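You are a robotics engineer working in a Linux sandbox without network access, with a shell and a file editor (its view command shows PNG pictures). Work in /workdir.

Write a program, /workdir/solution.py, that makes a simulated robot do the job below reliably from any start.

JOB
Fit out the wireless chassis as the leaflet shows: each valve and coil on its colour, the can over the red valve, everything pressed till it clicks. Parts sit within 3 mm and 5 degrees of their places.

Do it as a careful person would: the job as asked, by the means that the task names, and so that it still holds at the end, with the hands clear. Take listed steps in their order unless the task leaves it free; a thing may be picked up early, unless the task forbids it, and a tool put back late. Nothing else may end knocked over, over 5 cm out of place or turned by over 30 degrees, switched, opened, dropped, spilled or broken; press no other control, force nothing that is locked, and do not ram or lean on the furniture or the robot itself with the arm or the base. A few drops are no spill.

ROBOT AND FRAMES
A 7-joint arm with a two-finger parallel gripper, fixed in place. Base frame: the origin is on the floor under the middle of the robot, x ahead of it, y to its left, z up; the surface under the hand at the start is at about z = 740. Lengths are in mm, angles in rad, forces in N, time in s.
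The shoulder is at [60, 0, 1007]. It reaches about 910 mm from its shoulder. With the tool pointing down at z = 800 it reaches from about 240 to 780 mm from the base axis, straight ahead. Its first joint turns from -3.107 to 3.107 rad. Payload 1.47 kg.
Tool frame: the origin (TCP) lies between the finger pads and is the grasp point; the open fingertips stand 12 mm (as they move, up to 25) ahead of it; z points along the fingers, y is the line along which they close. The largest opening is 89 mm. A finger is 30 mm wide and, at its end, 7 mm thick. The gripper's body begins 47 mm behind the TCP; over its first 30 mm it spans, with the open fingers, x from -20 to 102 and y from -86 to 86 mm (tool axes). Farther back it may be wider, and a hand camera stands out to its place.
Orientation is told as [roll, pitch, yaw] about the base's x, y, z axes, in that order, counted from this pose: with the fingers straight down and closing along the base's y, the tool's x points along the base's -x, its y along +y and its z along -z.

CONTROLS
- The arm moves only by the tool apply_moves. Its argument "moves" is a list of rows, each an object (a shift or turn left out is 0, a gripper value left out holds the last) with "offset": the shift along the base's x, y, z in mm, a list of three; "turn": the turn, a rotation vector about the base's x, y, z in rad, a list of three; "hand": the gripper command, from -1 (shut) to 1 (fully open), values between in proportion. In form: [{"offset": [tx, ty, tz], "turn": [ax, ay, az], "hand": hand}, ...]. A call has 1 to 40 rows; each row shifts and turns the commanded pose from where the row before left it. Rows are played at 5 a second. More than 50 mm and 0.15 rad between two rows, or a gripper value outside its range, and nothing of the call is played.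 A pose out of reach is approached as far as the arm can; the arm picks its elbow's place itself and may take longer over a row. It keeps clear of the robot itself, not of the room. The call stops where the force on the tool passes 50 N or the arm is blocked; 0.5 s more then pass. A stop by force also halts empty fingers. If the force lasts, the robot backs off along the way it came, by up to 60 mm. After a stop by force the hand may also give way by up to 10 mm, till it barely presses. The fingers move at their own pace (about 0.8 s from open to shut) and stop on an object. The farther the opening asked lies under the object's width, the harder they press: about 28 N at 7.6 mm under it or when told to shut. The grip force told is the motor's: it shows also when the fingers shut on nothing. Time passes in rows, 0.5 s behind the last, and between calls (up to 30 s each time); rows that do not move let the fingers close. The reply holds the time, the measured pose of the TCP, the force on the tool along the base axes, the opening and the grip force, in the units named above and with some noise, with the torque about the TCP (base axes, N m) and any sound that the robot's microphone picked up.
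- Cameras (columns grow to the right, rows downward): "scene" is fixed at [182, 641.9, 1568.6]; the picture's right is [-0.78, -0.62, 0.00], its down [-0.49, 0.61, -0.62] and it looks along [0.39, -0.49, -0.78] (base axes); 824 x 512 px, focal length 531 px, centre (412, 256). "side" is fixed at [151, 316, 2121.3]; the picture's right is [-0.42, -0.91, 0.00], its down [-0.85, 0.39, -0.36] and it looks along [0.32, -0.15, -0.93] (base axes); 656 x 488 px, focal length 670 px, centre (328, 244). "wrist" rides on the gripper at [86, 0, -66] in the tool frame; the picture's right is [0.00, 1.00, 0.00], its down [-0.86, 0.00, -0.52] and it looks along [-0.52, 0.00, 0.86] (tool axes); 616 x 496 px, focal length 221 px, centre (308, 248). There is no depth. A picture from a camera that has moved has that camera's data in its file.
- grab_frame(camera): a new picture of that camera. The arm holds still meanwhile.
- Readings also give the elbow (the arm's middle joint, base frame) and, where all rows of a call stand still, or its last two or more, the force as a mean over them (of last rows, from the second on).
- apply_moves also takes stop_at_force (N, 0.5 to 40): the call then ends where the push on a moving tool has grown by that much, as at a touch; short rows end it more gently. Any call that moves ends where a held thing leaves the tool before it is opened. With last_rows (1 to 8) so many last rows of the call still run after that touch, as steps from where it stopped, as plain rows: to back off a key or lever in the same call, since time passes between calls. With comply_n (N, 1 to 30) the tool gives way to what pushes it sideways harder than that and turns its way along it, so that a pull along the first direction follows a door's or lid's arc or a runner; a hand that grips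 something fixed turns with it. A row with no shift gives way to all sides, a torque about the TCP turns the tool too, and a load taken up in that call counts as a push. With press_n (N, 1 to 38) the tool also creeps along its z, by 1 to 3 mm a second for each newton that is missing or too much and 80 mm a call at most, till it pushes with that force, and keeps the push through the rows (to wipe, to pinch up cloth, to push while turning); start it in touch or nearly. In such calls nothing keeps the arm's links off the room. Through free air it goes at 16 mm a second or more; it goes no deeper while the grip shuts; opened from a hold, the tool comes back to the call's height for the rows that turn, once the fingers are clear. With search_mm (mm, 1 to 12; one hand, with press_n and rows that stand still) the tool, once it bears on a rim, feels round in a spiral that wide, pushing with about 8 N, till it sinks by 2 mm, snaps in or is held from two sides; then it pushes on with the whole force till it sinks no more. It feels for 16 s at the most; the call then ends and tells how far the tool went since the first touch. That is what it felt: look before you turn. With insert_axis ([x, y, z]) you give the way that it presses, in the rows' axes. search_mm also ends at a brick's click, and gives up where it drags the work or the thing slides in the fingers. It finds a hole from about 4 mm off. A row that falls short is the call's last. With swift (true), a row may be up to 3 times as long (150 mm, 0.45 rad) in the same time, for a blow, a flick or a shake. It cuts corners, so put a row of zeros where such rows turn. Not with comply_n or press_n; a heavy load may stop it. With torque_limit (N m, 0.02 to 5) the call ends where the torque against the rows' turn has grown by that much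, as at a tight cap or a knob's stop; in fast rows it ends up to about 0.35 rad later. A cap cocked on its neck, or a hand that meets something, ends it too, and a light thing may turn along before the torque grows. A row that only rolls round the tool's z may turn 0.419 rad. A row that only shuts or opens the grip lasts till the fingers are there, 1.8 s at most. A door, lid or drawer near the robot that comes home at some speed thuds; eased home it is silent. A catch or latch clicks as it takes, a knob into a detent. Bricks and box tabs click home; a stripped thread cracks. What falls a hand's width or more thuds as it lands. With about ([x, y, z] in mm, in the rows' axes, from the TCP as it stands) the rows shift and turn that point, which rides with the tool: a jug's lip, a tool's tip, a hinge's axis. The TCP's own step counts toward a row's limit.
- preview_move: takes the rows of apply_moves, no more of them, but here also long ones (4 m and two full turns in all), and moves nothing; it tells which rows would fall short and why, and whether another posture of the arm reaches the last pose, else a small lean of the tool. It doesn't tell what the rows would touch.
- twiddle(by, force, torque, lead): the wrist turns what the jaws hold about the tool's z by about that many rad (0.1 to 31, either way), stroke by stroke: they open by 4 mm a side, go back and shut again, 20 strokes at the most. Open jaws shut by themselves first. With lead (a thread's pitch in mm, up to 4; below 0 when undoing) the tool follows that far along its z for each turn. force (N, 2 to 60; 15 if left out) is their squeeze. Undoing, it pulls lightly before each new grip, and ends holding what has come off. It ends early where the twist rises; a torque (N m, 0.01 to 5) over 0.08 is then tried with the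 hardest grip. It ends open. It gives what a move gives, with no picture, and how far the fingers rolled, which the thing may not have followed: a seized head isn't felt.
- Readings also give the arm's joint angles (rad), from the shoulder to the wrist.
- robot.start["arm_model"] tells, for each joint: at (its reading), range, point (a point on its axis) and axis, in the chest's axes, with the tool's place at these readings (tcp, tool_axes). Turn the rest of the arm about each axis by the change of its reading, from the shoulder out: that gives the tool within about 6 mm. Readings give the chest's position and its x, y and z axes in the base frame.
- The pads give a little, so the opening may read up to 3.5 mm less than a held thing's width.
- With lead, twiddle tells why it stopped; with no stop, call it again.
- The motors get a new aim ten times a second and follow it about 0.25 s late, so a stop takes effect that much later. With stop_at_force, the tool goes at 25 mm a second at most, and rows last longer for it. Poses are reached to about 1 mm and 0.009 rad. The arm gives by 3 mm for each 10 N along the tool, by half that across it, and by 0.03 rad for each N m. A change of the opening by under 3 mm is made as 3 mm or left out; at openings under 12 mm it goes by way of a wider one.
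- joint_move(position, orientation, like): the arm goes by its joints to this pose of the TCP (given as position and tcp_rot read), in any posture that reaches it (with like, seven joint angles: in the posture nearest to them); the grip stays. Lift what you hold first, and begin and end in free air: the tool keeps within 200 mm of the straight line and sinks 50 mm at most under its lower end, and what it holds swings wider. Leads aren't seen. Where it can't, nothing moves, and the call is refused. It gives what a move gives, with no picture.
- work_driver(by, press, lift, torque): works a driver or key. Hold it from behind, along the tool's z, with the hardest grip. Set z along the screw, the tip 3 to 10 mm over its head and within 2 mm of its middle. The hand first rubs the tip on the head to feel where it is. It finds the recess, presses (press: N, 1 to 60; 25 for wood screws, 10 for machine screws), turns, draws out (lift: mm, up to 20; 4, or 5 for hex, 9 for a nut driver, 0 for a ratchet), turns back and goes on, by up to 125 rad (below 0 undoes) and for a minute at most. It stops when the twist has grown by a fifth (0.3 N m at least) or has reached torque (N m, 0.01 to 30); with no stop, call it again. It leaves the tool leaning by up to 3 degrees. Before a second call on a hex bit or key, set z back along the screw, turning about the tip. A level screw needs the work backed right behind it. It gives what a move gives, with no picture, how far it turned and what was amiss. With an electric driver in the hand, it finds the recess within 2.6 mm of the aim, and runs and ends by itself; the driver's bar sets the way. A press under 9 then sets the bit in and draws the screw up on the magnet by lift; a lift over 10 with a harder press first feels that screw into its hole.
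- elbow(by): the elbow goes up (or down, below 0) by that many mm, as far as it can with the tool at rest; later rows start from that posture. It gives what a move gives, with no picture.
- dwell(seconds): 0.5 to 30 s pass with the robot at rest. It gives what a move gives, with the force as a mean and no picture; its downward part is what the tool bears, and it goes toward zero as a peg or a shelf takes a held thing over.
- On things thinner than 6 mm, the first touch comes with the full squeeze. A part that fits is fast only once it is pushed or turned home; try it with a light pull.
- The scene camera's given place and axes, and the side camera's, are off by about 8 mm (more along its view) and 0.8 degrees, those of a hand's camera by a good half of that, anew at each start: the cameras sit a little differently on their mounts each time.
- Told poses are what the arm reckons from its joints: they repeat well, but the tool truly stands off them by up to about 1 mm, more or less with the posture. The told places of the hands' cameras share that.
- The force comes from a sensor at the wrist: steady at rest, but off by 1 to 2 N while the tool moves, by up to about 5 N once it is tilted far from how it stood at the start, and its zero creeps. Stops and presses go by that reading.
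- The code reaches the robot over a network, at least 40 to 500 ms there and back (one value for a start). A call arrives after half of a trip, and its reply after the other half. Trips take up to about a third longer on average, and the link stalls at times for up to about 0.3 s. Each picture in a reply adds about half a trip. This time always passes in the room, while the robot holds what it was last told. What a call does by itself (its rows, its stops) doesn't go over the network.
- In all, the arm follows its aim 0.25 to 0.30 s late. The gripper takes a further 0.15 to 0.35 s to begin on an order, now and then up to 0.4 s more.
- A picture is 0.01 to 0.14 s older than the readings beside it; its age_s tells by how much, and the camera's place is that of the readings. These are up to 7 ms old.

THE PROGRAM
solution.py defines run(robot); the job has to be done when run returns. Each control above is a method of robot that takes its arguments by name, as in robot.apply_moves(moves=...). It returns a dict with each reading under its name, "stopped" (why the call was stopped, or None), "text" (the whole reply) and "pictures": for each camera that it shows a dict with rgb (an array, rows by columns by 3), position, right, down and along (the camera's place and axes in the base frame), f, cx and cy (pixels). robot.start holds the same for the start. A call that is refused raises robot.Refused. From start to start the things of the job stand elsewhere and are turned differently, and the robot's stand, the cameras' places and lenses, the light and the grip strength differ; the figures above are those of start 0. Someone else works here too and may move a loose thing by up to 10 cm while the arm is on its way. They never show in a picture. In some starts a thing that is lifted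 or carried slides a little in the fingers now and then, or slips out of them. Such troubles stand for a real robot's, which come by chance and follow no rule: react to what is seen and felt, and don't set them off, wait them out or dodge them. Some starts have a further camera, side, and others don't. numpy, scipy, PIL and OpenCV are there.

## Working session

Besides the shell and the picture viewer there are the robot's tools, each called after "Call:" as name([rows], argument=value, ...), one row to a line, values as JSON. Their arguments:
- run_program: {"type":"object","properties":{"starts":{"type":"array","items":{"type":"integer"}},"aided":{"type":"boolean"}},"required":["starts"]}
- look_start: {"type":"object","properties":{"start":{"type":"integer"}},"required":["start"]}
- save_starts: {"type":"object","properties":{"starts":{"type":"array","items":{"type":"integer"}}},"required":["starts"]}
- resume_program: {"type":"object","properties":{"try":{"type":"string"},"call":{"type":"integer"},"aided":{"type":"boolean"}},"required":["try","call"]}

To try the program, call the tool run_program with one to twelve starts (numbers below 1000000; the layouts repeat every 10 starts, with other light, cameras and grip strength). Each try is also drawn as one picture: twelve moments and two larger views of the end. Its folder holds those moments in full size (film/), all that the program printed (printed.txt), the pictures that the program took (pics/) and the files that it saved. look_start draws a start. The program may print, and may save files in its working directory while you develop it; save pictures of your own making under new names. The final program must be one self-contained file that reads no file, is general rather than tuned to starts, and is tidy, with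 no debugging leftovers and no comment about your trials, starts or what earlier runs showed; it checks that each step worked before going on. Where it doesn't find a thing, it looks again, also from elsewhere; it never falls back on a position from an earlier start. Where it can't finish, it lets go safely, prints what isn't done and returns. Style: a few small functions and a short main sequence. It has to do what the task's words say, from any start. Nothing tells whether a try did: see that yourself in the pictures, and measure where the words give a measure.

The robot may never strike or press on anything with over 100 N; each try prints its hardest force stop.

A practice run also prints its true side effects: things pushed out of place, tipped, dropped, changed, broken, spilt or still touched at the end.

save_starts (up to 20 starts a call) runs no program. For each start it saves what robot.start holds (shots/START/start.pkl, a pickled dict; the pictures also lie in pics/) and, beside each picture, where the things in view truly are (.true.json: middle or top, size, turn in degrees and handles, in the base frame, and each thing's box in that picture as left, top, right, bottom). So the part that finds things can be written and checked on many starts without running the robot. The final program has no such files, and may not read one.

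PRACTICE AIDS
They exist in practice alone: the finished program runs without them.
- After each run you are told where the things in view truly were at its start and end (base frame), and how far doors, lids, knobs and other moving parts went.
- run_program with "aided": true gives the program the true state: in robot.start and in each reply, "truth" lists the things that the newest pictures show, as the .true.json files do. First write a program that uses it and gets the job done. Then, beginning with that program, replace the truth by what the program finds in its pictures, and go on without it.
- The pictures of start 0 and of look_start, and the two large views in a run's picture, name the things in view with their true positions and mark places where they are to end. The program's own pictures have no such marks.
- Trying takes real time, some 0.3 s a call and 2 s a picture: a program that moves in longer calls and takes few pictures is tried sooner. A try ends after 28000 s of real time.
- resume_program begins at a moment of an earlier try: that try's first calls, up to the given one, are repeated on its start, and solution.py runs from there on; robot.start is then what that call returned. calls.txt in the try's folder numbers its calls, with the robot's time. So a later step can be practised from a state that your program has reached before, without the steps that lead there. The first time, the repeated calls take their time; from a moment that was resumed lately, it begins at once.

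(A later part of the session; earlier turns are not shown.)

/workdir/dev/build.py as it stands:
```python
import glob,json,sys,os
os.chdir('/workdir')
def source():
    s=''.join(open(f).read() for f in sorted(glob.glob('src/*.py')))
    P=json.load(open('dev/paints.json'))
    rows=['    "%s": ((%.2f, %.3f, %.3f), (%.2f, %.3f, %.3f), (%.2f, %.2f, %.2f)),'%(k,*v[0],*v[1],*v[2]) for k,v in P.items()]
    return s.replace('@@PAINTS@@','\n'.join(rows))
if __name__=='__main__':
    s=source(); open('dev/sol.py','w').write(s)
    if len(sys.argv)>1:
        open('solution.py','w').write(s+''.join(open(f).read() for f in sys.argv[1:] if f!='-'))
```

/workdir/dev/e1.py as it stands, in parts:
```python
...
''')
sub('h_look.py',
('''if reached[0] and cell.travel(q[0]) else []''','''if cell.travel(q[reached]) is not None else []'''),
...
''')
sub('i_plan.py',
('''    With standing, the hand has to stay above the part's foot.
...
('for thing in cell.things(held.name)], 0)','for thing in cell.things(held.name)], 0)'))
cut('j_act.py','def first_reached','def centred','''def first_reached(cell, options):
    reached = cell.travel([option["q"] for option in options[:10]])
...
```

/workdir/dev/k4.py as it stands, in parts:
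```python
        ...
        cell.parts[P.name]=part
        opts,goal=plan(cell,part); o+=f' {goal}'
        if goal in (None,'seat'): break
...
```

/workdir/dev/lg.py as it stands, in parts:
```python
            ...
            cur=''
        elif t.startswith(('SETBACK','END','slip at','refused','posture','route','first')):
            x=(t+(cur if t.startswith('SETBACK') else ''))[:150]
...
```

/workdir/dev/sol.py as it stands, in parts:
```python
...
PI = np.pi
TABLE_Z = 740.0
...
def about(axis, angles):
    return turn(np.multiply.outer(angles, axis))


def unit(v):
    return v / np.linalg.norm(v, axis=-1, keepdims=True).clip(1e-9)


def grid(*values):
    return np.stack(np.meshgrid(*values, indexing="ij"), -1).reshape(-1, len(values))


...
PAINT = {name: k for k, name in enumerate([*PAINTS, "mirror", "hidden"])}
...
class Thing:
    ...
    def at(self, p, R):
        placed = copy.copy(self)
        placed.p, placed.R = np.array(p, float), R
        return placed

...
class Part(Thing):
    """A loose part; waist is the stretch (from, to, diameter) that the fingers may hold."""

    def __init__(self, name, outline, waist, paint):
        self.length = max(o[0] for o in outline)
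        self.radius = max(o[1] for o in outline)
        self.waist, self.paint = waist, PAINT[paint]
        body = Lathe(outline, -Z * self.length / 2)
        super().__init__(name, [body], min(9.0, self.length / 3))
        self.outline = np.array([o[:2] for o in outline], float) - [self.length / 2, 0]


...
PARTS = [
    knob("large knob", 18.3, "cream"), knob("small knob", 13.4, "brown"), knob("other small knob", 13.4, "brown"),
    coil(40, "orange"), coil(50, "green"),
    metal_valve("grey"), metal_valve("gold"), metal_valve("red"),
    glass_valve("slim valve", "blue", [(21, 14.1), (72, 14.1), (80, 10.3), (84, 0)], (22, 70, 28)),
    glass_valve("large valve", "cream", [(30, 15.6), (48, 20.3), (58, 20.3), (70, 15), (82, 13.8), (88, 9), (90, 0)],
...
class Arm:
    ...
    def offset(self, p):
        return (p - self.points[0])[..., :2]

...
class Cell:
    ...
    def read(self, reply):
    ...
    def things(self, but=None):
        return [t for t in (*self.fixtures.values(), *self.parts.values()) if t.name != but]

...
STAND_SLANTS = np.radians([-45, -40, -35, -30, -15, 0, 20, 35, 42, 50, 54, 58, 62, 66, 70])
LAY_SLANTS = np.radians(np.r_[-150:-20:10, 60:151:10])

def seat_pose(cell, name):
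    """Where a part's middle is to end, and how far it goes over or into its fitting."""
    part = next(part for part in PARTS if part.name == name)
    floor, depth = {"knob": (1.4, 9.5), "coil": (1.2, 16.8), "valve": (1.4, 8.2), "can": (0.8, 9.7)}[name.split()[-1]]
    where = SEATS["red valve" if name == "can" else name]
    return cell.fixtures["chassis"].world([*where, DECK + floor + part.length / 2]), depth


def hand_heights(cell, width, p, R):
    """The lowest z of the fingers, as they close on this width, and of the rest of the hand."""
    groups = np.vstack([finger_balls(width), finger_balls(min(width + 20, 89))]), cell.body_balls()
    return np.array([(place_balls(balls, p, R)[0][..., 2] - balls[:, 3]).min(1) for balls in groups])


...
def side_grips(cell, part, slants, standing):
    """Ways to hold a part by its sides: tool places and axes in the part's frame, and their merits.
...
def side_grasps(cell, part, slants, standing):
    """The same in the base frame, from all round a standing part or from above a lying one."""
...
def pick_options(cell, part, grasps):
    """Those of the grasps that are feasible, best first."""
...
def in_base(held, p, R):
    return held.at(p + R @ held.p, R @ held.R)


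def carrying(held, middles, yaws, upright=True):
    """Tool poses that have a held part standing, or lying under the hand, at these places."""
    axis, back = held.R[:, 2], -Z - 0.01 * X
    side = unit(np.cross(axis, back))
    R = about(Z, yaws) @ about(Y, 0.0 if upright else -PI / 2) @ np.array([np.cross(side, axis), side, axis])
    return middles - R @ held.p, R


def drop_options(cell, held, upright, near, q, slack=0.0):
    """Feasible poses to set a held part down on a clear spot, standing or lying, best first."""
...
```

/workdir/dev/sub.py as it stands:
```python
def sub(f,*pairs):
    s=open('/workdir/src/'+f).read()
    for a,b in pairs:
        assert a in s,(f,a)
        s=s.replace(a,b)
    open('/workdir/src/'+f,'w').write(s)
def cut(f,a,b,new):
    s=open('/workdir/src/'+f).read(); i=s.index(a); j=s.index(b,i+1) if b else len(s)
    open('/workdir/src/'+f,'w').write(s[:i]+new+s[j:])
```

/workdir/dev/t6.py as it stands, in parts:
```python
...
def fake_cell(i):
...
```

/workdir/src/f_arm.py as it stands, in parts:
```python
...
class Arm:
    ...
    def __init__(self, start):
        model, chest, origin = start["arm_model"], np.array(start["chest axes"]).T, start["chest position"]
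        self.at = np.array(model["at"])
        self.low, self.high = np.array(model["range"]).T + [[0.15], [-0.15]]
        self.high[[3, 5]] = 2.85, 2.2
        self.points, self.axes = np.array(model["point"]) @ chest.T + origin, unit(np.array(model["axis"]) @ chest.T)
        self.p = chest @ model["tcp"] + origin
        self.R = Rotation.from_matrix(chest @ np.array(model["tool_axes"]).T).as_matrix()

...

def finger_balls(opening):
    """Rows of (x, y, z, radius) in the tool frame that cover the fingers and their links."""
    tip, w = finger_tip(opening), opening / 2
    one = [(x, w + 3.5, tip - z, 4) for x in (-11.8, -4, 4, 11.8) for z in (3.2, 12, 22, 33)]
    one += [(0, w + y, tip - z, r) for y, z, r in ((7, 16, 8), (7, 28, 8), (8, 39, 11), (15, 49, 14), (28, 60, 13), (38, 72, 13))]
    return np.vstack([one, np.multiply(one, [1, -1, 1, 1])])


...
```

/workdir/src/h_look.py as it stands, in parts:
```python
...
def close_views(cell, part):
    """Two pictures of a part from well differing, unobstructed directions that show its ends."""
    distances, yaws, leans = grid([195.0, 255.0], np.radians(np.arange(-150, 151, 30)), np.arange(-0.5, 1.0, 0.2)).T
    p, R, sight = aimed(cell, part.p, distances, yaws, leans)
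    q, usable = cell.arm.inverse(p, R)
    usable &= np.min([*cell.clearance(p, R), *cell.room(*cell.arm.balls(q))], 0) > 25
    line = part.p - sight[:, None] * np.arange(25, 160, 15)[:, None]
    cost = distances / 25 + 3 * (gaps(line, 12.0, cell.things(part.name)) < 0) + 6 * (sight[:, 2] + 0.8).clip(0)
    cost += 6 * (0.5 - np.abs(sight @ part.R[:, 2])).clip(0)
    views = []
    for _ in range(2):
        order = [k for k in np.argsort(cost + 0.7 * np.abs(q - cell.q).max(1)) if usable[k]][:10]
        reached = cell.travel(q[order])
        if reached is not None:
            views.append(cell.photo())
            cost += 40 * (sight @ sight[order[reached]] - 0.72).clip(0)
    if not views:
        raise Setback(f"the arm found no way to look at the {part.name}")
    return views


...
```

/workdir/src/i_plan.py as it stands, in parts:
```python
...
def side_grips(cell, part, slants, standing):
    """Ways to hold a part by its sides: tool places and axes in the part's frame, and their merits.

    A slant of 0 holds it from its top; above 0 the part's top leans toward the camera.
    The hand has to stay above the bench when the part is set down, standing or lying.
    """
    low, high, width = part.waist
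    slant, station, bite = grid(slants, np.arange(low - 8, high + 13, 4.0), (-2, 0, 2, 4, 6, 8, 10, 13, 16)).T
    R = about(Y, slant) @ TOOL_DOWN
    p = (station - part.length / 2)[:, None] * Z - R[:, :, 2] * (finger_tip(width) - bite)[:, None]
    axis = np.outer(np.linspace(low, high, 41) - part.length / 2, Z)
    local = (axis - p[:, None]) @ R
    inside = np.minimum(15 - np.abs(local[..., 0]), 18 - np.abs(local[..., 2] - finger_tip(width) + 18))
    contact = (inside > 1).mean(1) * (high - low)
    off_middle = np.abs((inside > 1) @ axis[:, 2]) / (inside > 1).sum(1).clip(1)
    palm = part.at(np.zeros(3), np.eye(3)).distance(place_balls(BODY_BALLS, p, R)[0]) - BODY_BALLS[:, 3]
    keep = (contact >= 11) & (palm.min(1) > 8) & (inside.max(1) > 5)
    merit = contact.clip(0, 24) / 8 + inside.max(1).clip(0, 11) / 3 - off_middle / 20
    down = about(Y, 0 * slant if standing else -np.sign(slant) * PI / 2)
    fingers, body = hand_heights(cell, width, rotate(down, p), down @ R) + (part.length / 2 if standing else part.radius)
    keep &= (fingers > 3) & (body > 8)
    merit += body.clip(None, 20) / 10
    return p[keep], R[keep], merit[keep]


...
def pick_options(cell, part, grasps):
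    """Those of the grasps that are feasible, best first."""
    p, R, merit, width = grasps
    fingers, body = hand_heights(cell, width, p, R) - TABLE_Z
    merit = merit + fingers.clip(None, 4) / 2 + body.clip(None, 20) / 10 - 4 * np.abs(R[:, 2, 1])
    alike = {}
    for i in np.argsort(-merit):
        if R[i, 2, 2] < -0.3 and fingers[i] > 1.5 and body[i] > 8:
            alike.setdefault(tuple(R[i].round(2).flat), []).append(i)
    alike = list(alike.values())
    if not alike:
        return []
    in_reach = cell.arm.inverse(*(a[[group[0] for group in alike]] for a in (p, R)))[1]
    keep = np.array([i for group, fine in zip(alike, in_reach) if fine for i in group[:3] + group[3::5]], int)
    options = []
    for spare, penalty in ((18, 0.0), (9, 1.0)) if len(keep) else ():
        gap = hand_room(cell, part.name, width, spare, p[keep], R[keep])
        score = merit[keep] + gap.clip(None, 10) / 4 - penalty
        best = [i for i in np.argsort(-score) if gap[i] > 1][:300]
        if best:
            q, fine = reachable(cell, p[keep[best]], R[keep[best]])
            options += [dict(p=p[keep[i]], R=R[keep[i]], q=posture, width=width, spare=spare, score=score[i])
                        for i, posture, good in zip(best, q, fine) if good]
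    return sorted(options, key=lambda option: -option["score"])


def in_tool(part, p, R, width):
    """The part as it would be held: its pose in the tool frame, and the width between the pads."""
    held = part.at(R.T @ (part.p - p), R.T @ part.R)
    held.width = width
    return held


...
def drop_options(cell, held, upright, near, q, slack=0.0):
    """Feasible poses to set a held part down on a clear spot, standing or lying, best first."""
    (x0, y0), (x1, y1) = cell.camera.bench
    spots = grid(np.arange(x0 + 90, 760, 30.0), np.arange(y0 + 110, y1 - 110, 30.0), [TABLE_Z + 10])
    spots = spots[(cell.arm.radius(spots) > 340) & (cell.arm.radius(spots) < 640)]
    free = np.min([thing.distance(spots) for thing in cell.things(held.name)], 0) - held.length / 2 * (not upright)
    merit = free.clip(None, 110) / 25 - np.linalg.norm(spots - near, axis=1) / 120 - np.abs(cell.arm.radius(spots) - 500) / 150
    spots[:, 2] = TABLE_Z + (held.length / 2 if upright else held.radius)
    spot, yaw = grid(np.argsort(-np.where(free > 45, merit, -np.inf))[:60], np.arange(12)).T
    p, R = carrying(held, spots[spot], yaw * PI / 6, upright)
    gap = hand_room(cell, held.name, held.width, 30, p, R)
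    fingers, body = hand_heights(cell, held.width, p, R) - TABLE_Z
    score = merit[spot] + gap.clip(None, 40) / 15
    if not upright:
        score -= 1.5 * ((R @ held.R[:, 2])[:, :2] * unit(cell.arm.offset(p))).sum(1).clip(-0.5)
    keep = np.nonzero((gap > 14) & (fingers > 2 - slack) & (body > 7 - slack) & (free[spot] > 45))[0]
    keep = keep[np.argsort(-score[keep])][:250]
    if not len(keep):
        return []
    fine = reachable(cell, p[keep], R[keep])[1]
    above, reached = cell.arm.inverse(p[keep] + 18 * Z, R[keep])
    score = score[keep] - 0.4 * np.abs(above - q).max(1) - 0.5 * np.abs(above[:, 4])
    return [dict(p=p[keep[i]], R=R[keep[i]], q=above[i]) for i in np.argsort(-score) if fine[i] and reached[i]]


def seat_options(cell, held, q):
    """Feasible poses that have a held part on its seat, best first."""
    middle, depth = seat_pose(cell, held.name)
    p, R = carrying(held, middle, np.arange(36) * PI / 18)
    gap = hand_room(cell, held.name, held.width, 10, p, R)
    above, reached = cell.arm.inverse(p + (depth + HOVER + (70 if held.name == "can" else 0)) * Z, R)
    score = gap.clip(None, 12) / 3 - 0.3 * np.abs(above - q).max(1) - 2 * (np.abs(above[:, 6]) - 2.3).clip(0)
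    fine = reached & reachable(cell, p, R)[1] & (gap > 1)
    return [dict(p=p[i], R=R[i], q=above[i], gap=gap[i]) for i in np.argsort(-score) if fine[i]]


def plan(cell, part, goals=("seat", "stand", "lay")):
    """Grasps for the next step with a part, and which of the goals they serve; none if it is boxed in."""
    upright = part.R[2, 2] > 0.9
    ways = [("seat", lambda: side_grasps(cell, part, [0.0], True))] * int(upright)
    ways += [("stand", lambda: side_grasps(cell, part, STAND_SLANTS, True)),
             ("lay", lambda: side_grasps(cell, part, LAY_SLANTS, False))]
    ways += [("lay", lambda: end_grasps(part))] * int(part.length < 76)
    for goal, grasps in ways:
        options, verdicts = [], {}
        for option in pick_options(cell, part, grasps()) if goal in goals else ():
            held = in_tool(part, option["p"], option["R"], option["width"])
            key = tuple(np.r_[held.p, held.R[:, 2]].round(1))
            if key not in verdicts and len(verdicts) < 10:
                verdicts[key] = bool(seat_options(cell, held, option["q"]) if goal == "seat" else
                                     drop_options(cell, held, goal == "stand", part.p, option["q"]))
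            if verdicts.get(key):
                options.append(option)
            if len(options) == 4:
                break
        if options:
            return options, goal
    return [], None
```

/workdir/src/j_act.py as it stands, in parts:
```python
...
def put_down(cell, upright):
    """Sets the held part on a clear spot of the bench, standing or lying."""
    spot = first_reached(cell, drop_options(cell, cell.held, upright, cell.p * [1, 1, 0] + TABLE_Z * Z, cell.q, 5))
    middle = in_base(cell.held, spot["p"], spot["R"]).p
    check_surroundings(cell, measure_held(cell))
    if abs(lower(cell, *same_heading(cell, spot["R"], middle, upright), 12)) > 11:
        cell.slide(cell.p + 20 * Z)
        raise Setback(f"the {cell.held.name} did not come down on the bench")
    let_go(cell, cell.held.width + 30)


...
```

```bash
cd /workdir/dev && cat > e2.py <<'E'
from sub import *
sub('f_arm.py',('self.high[[3, 5]] = 2.85, 2.2','self.high[5] = 2.2'),
('''def finger_balls(''','''def strain(q):
    """A cost for postures that fold the elbow far or bring the hand's roll near its end."""
    return 8 * (q[..., 3] - 2.7).clip(0) + 2 * (np.abs(q[..., 6]) - 2.4).clip(0)


def finger_balls('''))
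sub('h_look.py',('cost += 6 * (0.5 - np.abs(sight @ part.R[:, 2])).clip(0)','cost += 6 * (0.5 - np.abs(sight @ part.R[:, 2])).clip(0) + strain(q)'))
sub('i_plan.py',('score=score[i])','score=score[i] - strain(posture))'),
('- 0.5 * np.abs(above[:, 4])','- 0.5 * np.abs(above[:, 4]) - strain(above)'),
('- 2 * (np.abs(above[:, 6]) - 2.3).clip(0)','- strain(above)'),
('''    slant, station, bite = grid(slants, np.arange(low - 8, high + 13, 4.0), (-2, 0, 2, 4, 6, 8, 10, 13, 16)).T''',
'''    stations = np.arange(low - 8, high + 13, 4.0 if part.length > 25 else 1.5)
    slant, station, bite = grid(slants, stations, (-2, 0, 2, 4, 6, 8, 10, 13, 16)).T'''),
('(contact >= 11) & (palm.min(1) > 8) & (inside.max(1) > 5)','(contact >= min(11, 0.4 * part.length)) & (palm.min(1) > 8) & (inside.max(1) > 4.5)'))
E
python3 e2.py && python3 build.py && cat > k7.py <<'E'
from t6 import *
cell=fake_cell(14); cell.opening=89; cell.parts={}; del cell.fixtures['rack']; ch=cell.fixtures['chassis']
def sl(part,b): return int(np.degrees(np.arctan2(*(in_tool(part,b['p'],b['R'],0).R[[0,2],2]*[1,-1]))).round())
for k in map(int,sys.argv[1:]):
  P=PARTS[k]; print(P.name)
  for r in (340,420,500,580,660):
    o=f' r{r}'
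    for az in (0,45,90,135,180):
        B=about(Z,0.65); part=P.at(B@X*r+[60,0,740+P.radius],B@about(Z,np.radians(az))@about(Y,PI/2))
        opts,goal=plan(cell,part,('stand',)); o+=f' | {az}: '+(f'{sl(part,opts[0])} s{opts[0]["score"]:.1f}' if opts else '   -   ')
    print(o,flush=True)
E
export OMP_NUM_THREADS=1 OPENBLAS_NUM_THREADS=1; (timeout 500 python3 k7.py 1 3 > /tmp/k1.txt 2>&1 &  timeout 500 python3 k7.py 5 9 10 > /tmp/k2.txt 2>&1; wait); cat /tmp/k1.txt /tmp/k2.txt
```

```text
small knob
 r340 | 0: 58 s10.0 | 45: 58 s10.0 | 90: 58 s10.0 | 135: 58 s8.0 | 180:    -   
 r420 | 0: 58 s10.0 | 45: 58 s10.0 | 90: 58 s10.0 | 135: 58 s10.0 | 180:    -   
 r500 | 0: 58 s10.0 | 45: 58 s10.0 | 90: 58 s10.0 | 135: 58 s10.0 | 180: -30 s8.8
 r580 | 0:    -    | 45:    -    | 90: 58 s10.0 | 135: 58 s10.0 | 180: -30 s10.0
 r660 | 0:    -    | 45:    -    | 90: 58 s10.0 | 135: 58 s10.0 | 180: -30 s10.0
orange coil
 r340 | 0: 58 s13.6 | 45: 58 s13.6 | 90: 58 s13.6 | 135: 58 s11.8 | 180:    -   
 r420 | 0: 58 s13.6 | 45: 58 s13.6 | 90: 58 s13.6 | 135: 58 s13.6 | 180: 54 s8.8
 r500 | 0: 58 s13.6 | 45: 58 s13.6 | 90: 58 s13.6 | 135: 58 s13.6 | 180: -35 s12.4
 r580 | 0: 70 s11.6 | 45: 62 s13.3 | 90: -35 s13.7 | 135: 58 s13.6 | 180: -35 s13.7
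 r660 | 0:    -    | 45:    -    | 90: -35 s13.7 | 135: -35 s13.7 | 180: -35 s13.7
grey valve
 r340 | 0: 66 s14.1 | 45: 66 s14.1 | 90: 66 s14.1 | 135: 66 s12.4 | 180:    -   
 r420 | 0: 66 s14.1 | 45: 66 s14.1 | 90: 66 s14.1 | 135: 66 s14.1 | 180: 54 s9.1
 r500 | 0: 66 s14.1 | 45: 66 s14.1 | 90: 66 s14.1 | 135: 66 s14.1 | 180: -35 s12.8
 r580 | 0: 66 s13.7 | 45: 66 s14.1 | 90: 66 s14.1 | 135: 66 s14.1 | 180: -35 s13.8
 r660 | 0:    -    | 45: 70 s11.3 | 90: 66 s14.1 | 135: 66 s14.1 | 180: -35 s13.8
large valve
 r340 | 0: 70 s13.5 | 45: 70 s13.5 | 90: 70 s13.5 | 135: 70 s12.0 | 180:    -   
 r420 | 0: 70 s13.5 | 45: 70 s13.5 | 90: 70 s13.5 | 135: 70 s13.5 | 180: 54 s9.5
 r500 | 0: 70 s13.5 | 45: 70 s13.5 | 90: 70 s13.5 | 135: 70 s13.5 | 180: -45 s12.4
 r580 | 0: 70 s13.5 | 45: 70 s13.5 | 90: 70 s13.5 | 135: 70 s13.5 | 180: -45 s13.5
 r660 | 0:    -    | 45: 70 s12.2 | 90: 70 s13.5 | 135: 70 s13.5 | 180: -45 s13.5
can
 r340 | 0: 58 s15.1 | 45: 62 s15.1 | 90: 62 s15.1 | 135: 62 s13.5 | 180:    -   
 r420 | 0: 58 s15.1 | 45: 62 s15.1 | 90: 58 s15.1 | 135: 62 s15.1 | 180: 54 s11.5
 r500 | 0: 58 s15.1 | 45: 62 s15.1 | 90: 62 s15.1 | 135: 58 s15.1 | 180: -35 s14.1
 r580 | 0: 70 s14.5 | 45: 58 s15.1 | 90: -35 s15.1 | 135: -40 s15.1 | 180: -35 s15.1
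 r660 | 0:    -    | 45: 70 s13.4 | 90: -35 s15.1 | 135: -35 s15.1 | 180: -35 s15.1
```

```bash
cd /workdir/dev && python3 - <<'E'
from sub import *
sub('i_plan.py',('score -= 1.5 * ((R @ held.R[:, 2])[:, :2] * unit(cell.arm.offset(p))).sum(1).clip(-0.5)','score -= 2.5 * np.abs(((R @ held.R[:, 2])[:, :2] * unit(cell.arm.offset(p))).sum(1))'))
E
python3 build.py -; export OMP_NUM_THREADS=1 OPENBLAS_NUM_THREADS=1; (timeout 550 python3 k4.py 1 40 knob > /tmp/k1.txt 2>&1 &  timeout 550 python3 k4.py 2 70 coil can valve > /tmp/k2.txt 2>&1; wait); cat /tmp/k1.txt /tmp/k2.txt | wc -l;  cat /tmp/k1.txt /tmp/k2.txt | grep -v -E ": (lay-?[0-9]+ )?(stand-?[0-9]+ )?seat$"
```

```text
110
14 small knob down [ 745. -125.] r696 gap 9: None
12 small knob down [551.  -7.] r491 gap 16: None
12 other small knob down [740. 193.] r707 gap 18: None
17 other small knob down [ 357. -505.] r586 gap 99: None
14 other small knob down [369. 364.] r478 gap 99: None
11 small knob down [360. 556.] r631 gap 99: None
13 other small knob down [ 631. -158.] r593 gap 18: None
11 small knob down [ 312. -182.] r311 gap 99: None
19 grey valve lie [ 421. -589.] r690 gap 99: None
19 gold valve lie [ 809. -190.] r773 gap 13: None
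18 slim valve lie [813. 117.] r762 gap 11: None
```

```bash
cd /workdir/dev && python3 - <<'E'
from sub import *
sub('i_plan.py',('np.r_[-150:-20:10, 60:151:10]','np.r_[-150, -140, -130:-117:4, -110:-20:10, 60:151:10]'))
E
python3 build.py -; export OMP_NUM_THREADS=1 OPENBLAS_NUM_THREADS=1; (timeout 550 python3 k4.py 1 30 "small knob" > /tmp/k1.txt 2>&1 &  timeout 550 python3 k4.py 3 30 "small knob" > /tmp/k2.txt 2>&1; wait); cat /tmp/k1.txt /tmp/k2.txt | wc -l;  cat /tmp/k1.txt /tmp/k2.txt | grep -v -E ": (lay-?[0-9]+ )?(stand-?[0-9]+ )?seat$"; python3 -m pyflakes sol.py 2>/dev/null | head
```

```text
60
12 other small knob down [740. 193.] r707 gap 18: None
11 small knob down [775. -53.] r717 gap 9: None
13 other small knob down [ 631. -158.] r593 gap 18: lay-118 lay90 lay90 lay90 lay90
18 small knob lie [ 595. -491.] r726 gap 99: lay100 lay-90 lay90 lay90 lay-90
19 other small knob down [ 273. -172.] r273 gap 99: None
19 small knob down [ 480. -577.] r714 gap 99: lay-118 lay-90 lay90 lay-90 lay-90
19 small knob down [297.  34.] r239 gap 25: None
18 other small knob lie [ 411. -206.] r407 gap 99: lay90 lay90 lay-90 lay90 lay-90
```

```bash
cd /workdir/dev && cat > k8.py <<'E'
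from t6 import *
def sl(part,b): return int(np.degrees(np.arctan2(*(in_tool(part,b['p'],b['R'],0).R[[0,2],2]*[1,-1]))).round())
cell=fake_cell(18); cell.opening=89; P=PARTS[2]
part=P.at([411,-206,753.4],about(Y,PI/2))
for _ in range(3):
    cell.parts[P.name]=part; print(part.p.round(1),part.R[:,2].round(2))
    o=pick_options(cell,part,side_grasps(cell,part,STAND_SLANTS,True)); print(len(o),sorted({sl(part,b) for b in o}))
    for b in o[:3]:
        held=in_tool(part,b['p'],b['R'],b['width']); p,R=carrying(held,np.array([500,0,750.]),np.zeros(1)); print('  ',sl(part,b),held.p.round(1),(hand_heights(cell,held.width,p,R)-740).ravel().round(1),len(drop_options(cell,held,True,part.p,b['q'])))
    opts,goal=plan(cell,part); b=opts[0]; held=in_tool(part,b['p'],b['R'],b['width'])
    d=drop_options(cell,held,goal=='stand',part.p*[1,1,0]+740*Z,b['q'],5)[0]; part=in_base(held,d['p'],d['R'])
p,R,m=side_grips(cell,P,STAND_SLANTS,True); print(np.unique(np.degrees(np.arctan2(-R[:,0,2],-R[:,2,2])).round(),return_counts=True))
E
python3 k8.py
```

```text
[ 411.  -206.   753.4] [1. 0. 0.]
4 [-30, 58]
   58 [-6.4 -0.  24.8] [ 3.1 17.4] 147
   58 [-6.4 -0.  24.8] [ 3.1 17.4] 147
   -30 [-0.8  0.  25.5] [ 3.1 32.3] 224
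[ 450. -330.  750.] [0. 0. 1.]
586 [-35, -30, -15, 0, 35, 42, 50, 54]
   42 [-10.   0.  20.] [ 3.6 49. ] 217
   42 [-10.  -0.  20.] [ 3.6 49. ] 217
   42 [-10.   0.  20.] [ 3.6 49. ] 217Traceback (most recent call last):
  File "/workdir/dev/k8.py", line 11, in <module>
    d=drop_options(cell,held,goal=='stand',part.p*[1,1,0]+740*Z,b['q'],5)[0]; part=in_base(held,d['p'],d['R'])
      ~~~~~~~~~~~~~~~~~~~~~~~~~~~~~~~~~~~~~~~~~~~~~~~~~~~~~~~~~~~~~~~~~~~^^^
IndexError: list index out of range
```

```bash
cd /workdir/dev && python3 - <<'E'
from sub import *
sub('b_shapes.py',('''    """A loose part; waist is the stretch (from, to, diameter) that the fingers may hold."""''',
'''    """A loose part; waist is the stretch (from, to, diameter) that the fingers may hold.

    A squat part may be let go a little over the bench, where the fingers reach lower than it does.
    """'''),
('''        self.waist, self.paint = waist, PAINT[paint]
''','''        self.waist, self.paint = waist, PAINT[paint]
        self.fall = 6.0 if self.length < 2 * self.radius else 0.0
'''))
sub('i_plan.py',('''    keep &= (fingers > 3) & (body > 8)
    merit += body.clip(None, 20) / 10
''','''    keep &= (fingers > 3 - part.fall) & (body > 8)
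    merit += body.clip(None, 20) / 10 + fingers.clip(None, 3) / 2
'''),('(fingers > 2 - slack)','(fingers > 2 - slack - held.fall)'))
E
python3 build.py -; export OMP_NUM_THREADS=1 OPENBLAS_NUM_THREADS=1; python3 k8.py 2>&1 | head -5; (timeout 550 python3 k4.py 1 30 "small knob" > /tmp/k1.txt 2>&1 &  timeout 550 python3 k4.py 3 30 "small knob" > /tmp/k2.txt 2>&1; wait); cat /tmp/k1.txt /tmp/k2.txt | wc -l;  cat /tmp/k1.txt /tmp/k2.txt | grep -v -E ": (lay-?[0-9]+ )?(stand-?[0-9]+ )?seat$"
```

```text
[ 411.  -206.   753.4] [1. 0. 0.]
4 [-30, 58]
   58 [-6.4 -0.  24.8] [ 3.1 17.4] 147
   58 [-6.4 -0.  24.8] [ 3.1 17.4] 147
   -30 [-0.8  0.  25.5] [ 3.1 32.3] 224
60
12 other small knob down [740. 193.] r707 gap 18: None
11 small knob down [775. -53.] r717 gap 9: None
13 other small knob down [ 631. -158.] r593 gap 18: lay-118 lay90 lay90 lay90 lay90
18 small knob lie [ 595. -491.] r726 gap 99: lay100 lay-90 lay90 lay90 lay-90
19 other small knob down [ 273. -172.] r273 gap 99: None
19 small knob down [ 480. -577.] r714 gap 99: lay-118 lay-90 lay90 lay-90 lay-90
19 small knob down [297.  34.] r239 gap 25: None
18 other small knob lie [ 411. -206.] r407 gap 99: lay90 lay90 lay-90 lay90 lay-90Traceback (most recent call last):
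  File "<stdin>", line 2, in <module>
  File "/workdir/dev/sub.py", line 4, in sub
    assert a in s,(f,a)
           ^^^^^^
AssertionError: ('b_shapes.py', '    """A loose part; waist is the stretch (from, to, diameter) that the fingers may hold."""')
```

```bash
cd /workdir/dev && grep -n "class Part" -A3 ../src/*.py | head -5; python3 - <<'E'
from sub import *
sub('c_models.py',('''    """A loose part; waist is the stretch (from, to, diameter) that the fingers may hold."""''',
'''    """A loose part; waist is the stretch (from, to, diameter) that the fingers may hold.

    A squat part may be let go a little over the bench, where the fingers reach lower than it does.
    """'''),
('''        self.waist, self.paint = waist, PAINT[paint]
''','''        self.waist, self.paint = waist, PAINT[paint]
        self.fall = 6.0 if self.length < 2 * self.radius else 0.0
'''))
sub('i_plan.py',('''    keep &= (fingers > 3) & (body > 8)
    merit += body.clip(None, 20) / 10
''','''    keep &= (fingers > 3 - part.fall) & (body > 8)
    merit += body.clip(None, 20) / 10 + fingers.clip(None, 3) / 2
'''),('(fingers > 2 - slack)','(fingers > 2 - slack - held.fall)'))
E
python3 build.py -; export OMP_NUM_THREADS=1 OPENBLAS_NUM_THREADS=1; python3 k8.py 2>&1 | head -5; (timeout 550 python3 k4.py 1 30 "small knob" > /tmp/k1.txt 2>&1 &  timeout 550 python3 k4.py 3 30 "small knob" > /tmp/k2.txt 2>&1; wait); cat /tmp/k1.txt /tmp/k2.txt | wc -l;  cat /tmp/k1.txt /tmp/k2.txt | grep -v -E ": (lay-?[0-9]+ )?(stand-?[0-9]+ )?seat$"
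```

```text
../src/c_models.py:2:class Part(Thing):
../src/c_models.py-3-    """A loose part; waist is the stretch (from, to, diameter) that the fingers may hold."""
../src/c_models.py-4-
../src/c_models.py-5-    def __init__(self, name, outline, waist, paint):
[ 411.  -206.   753.4] [1. 0. 0.]
56 [-40, -35, -30, 50, 54, 58, 62]
   58 [-6.4 -0.  24.8] [ 3.1 17.4] 147
   54 [-2.4 -0.  24.6] [ 0.2 22.6] 164
   58 [-5.1 -0.  24. ] [ 1.6 15.9] 147
60
12 other small knob down [551.  -7.] r491 gap 16: lay150 lay-90 lay-90 lay-90 lay-90
12 other small knob down [740. 193.] r707 gap 18: None
13 other small knob down [ 631. -158.] r593 gap 18: lay-122 lay-90 lay-90 lay-90 lay-90
18 small knob lie [ 595. -491.] r726 gap 99: lay100 lay-90 lay-90 lay-90 lay-90
```

```bash
cd /workdir/dev && sed -i 's/fake_cell(18)/fake_cell(12)/; s/part=P.at(\[411,-206,753.4\],about(Y,PI\/2))/part=P.at([551,-7,750],about(X,PI))/' k8.py && python3 k8.py 2>&1 | head -12
```

```text
[551.  -7. 750.] [ 0. -0. -1.]
0 []
[ 360.  -410.   753.4] [-0.87 -0.5   0.  ]
62 [-40, -35, -30, 50, 54, 58, 62]
   -35 [-0.   0.  24.8] [ 1.9 23. ] 207
   58 [-6.4  0.  24.8] [ 3.1 17.4] 200
   -35 [-1.7  0.  24.4] [ 0.5 21.6] 207
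[ 360. -410.  750.] [-0. -0.  1.]
582 [-35, -30, -15, 0, 35, 42, 50, 54]
   42 [-10.   0.  20.] [ 3.6 49. ] 222
   42 [-10.   0.  20.] [ 3.6 49. ] 222
   42 [-10.   0.  20.] [ 3.6 49. ] 222
```

```bash
cd /workdir/dev && cat > k8.py <<'E'
from t6 import *
def sl(part,b): return int(np.degrees(np.arctan2(*(in_tool(part,b['p'],b['R'],0).R[[0,2],2]*[1,-1]))).round())
cell=fake_cell(18); cell.opening=89; P=PARTS[1]
for o in PARTS[:1]: cell.parts[o.name]=o.at(seat_pose(cell,o.name)[0],np.eye(3)); cell.seated.add(o.name)
for az in range(3):
  part=P.at([595,-491,753.4],about(Z,az)@about(Y,PI/2))
  for _ in range(3):
    cell.parts[P.name]=part; print(part.p.round(1),part.R.round(2).ravel())
    g=side_grasps(cell,part,STAND_SLANTS,True); o=pick_options(cell,part,g); print(len(g[0]),len(o),sorted({sl(part,b) for b in o}))
    opts,goal=plan(cell,part); b=opts[0]; held=in_tool(part,b['p'],b['R'],b['width'])
    if goal!='lay': break
    d=drop_options(cell,held,goal=='stand',part.p*[1,1,0]+740*Z,b['q'],5)[0]; part=in_base(held,d['p'],d['R'])
E
python3 k8.py 2>&1 | head -14
```

```text
[ 595.  -491.   753.4] [ 0.  0.  1.  0.  1.  0. -1.  0.  0.]
5900 0 []
[ 540.  -420.   753.4] [ 0.   -0.87  0.5   0.    0.5   0.87 -1.    0.    0.  ]
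5900 14 [-40, -35, 54, 58, 62]
[ 595.  -491.   753.4] [ 0.   -0.84  0.54  0.    0.54  0.84 -1.    0.    0.  ]
5900 32 [50, 54, 58, 62]
[ 595.  -491.   753.4] [-0.   -0.91 -0.42  0.   -0.42  0.91 -1.    0.    0.  ]
5900 56 [-40, -35, -30, 50, 54, 58, 62]
```

```bash
cd /workdir/dev && python3 - <<'E'
s=open('k4.py').read()
s=s.replace("        opts,goal=plan(cell,part); o+=f' {goal}'","""        if os.environ.get('ONLY') and not o.startswith(os.environ['ONLY']): break
        opts,goal=plan(cell,part); o+=f' {goal}'
        if os.environ.get('ONLY'):
            oo=pick_options(cell,part,side_grasps(cell,part,STAND_SLANTS,True)); print(part.p.round(1),part.R[:,2].round(2),len(oo),[(sl(part,b),len(drop_options(cell,in_tool(part,b['p'],b['R'],b['width']),True,part.p,b['q']))) for b in oo[:5]],sorted((round(float(np.linalg.norm(t.p-part.p))),t.name) for t in cell.things())[1:3])""").replace("rng=np","import os\nrng=np",1)
open('k4.py','w').write(s)
E
ONLY="12 other small knob down [551" python3 k4.py 1 30 "small knob" | grep -v ":$"; ONLY="18 small knob lie [ 595" python3 k4.py 3 30 "small knob" | grep -v ":$"
```

```text
[550.8  -7.4 750. ] [ 0. -0. -1.] 0 [] [(72, 'gold valve'), (79, 'large knob')]
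[ 420.  -260.   753.4] [0.5  0.87 0.  ] 0 [] [(140, 'large valve'), (193, 'rack')]
[ 420.  -260.   753.4] [0.5  0.87 0.  ] 0 [] [(140, 'large valve'), (193, 'rack')]
[ 420.  -260.   753.4] [0.5  0.87 0.  ] 0 [] [(140, 'large valve'), (193, 'rack')]
[ 420.  -260.   753.4] [0.5  0.87 0.  ] 0 [] [(140, 'large valve'), (193, 'rack')]
12 other small knob down [551.  -7.] r491 gap 16: lay150 lay-90 lay-90 lay-90 lay-90
[ 595.1 -490.8  753.4] [ 0.78 -0.62  0.  ] 0 [] [(233, 'large valve'), (255, 'grey valve')]
[ 540.  -420.   753.4] [-0.5  -0.87  0.  ] 0 [] [(174, 'large valve'), (227, 'grey valve')]
[ 540.  -420.   753.4] [-0.5  -0.87  0.  ] 0 [] [(174, 'large valve'), (227, 'grey valve')]
[ 540.  -420.   753.4] [-0.5  -0.87  0.  ] 0 [] [(174, 'large valve'), (227, 'grey valve')]
[ 540.  -420.   753.4] [-0.5  -0.87  0.  ] 0 [] [(174, 'large valve'), (227, 'grey valve')]
18 small knob lie [ 595. -491.] r726 gap 99: lay100 lay-90 lay-90 lay-90 lay-90
```

```bash
cd /workdir/dev && python3 - <<'E'
from sub import *
sub('i_plan.py',('''    return [], None
''','''    return [], None


def resting_places(cell, held, upright, near, q):
    """Poses to set a held part down; first comes one from which it can be taken a step further."""
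    options = drop_options(cell, held, upright, near, q, 5.0)
    goals = ("seat",) if upright else ("stand",)
    handy = (option for option in options[:45:3] if plan(cell, in_base(held, option["p"], option["R"]), goals)[0])
    return [*itertools.islice(handy, 1), *options]
'''))
sub('j_act.py',('drop_options(cell, cell.held, upright, cell.p * [1, 1, 0] + TABLE_Z * Z, cell.q, 5)','resting_places(cell, cell.held, upright, cell.p * [1, 1, 0] + TABLE_Z * Z, cell.q)'))
s=open('k4.py').read().replace("drop_options(cell,held,goal=='stand',part.p*[1,1,0]+740*Z,b['q'],5)[0]","resting_places(cell,held,goal=='stand',part.p*[1,1,0]+740*Z,b['q'])[0]"); open('k4.py','w').write(s)
E
python3 build.py -; export OMP_NUM_THREADS=1 OPENBLAS_NUM_THREADS=1; (timeout 300 python3 k4.py 1 30 "small knob" > /tmp/k1.txt 2>&1 &  timeout 300 python3 k4.py 3 30 "small knob" > /tmp/k2.txt 2>&1; wait); cat /tmp/k1.txt /tmp/k2.txt | wc -l;  cat /tmp/k1.txt /tmp/k2.txt | grep -v -E ": (lay-?[0-9]+ )?(stand-?[0-9]+ )?seat$"; sed -i "s/'refused','posture','route','first'/'refused','route','first','straight'/" lg.py
```

```text
60
12 other small knob down [740. 193.] r707 gap 18: None
```

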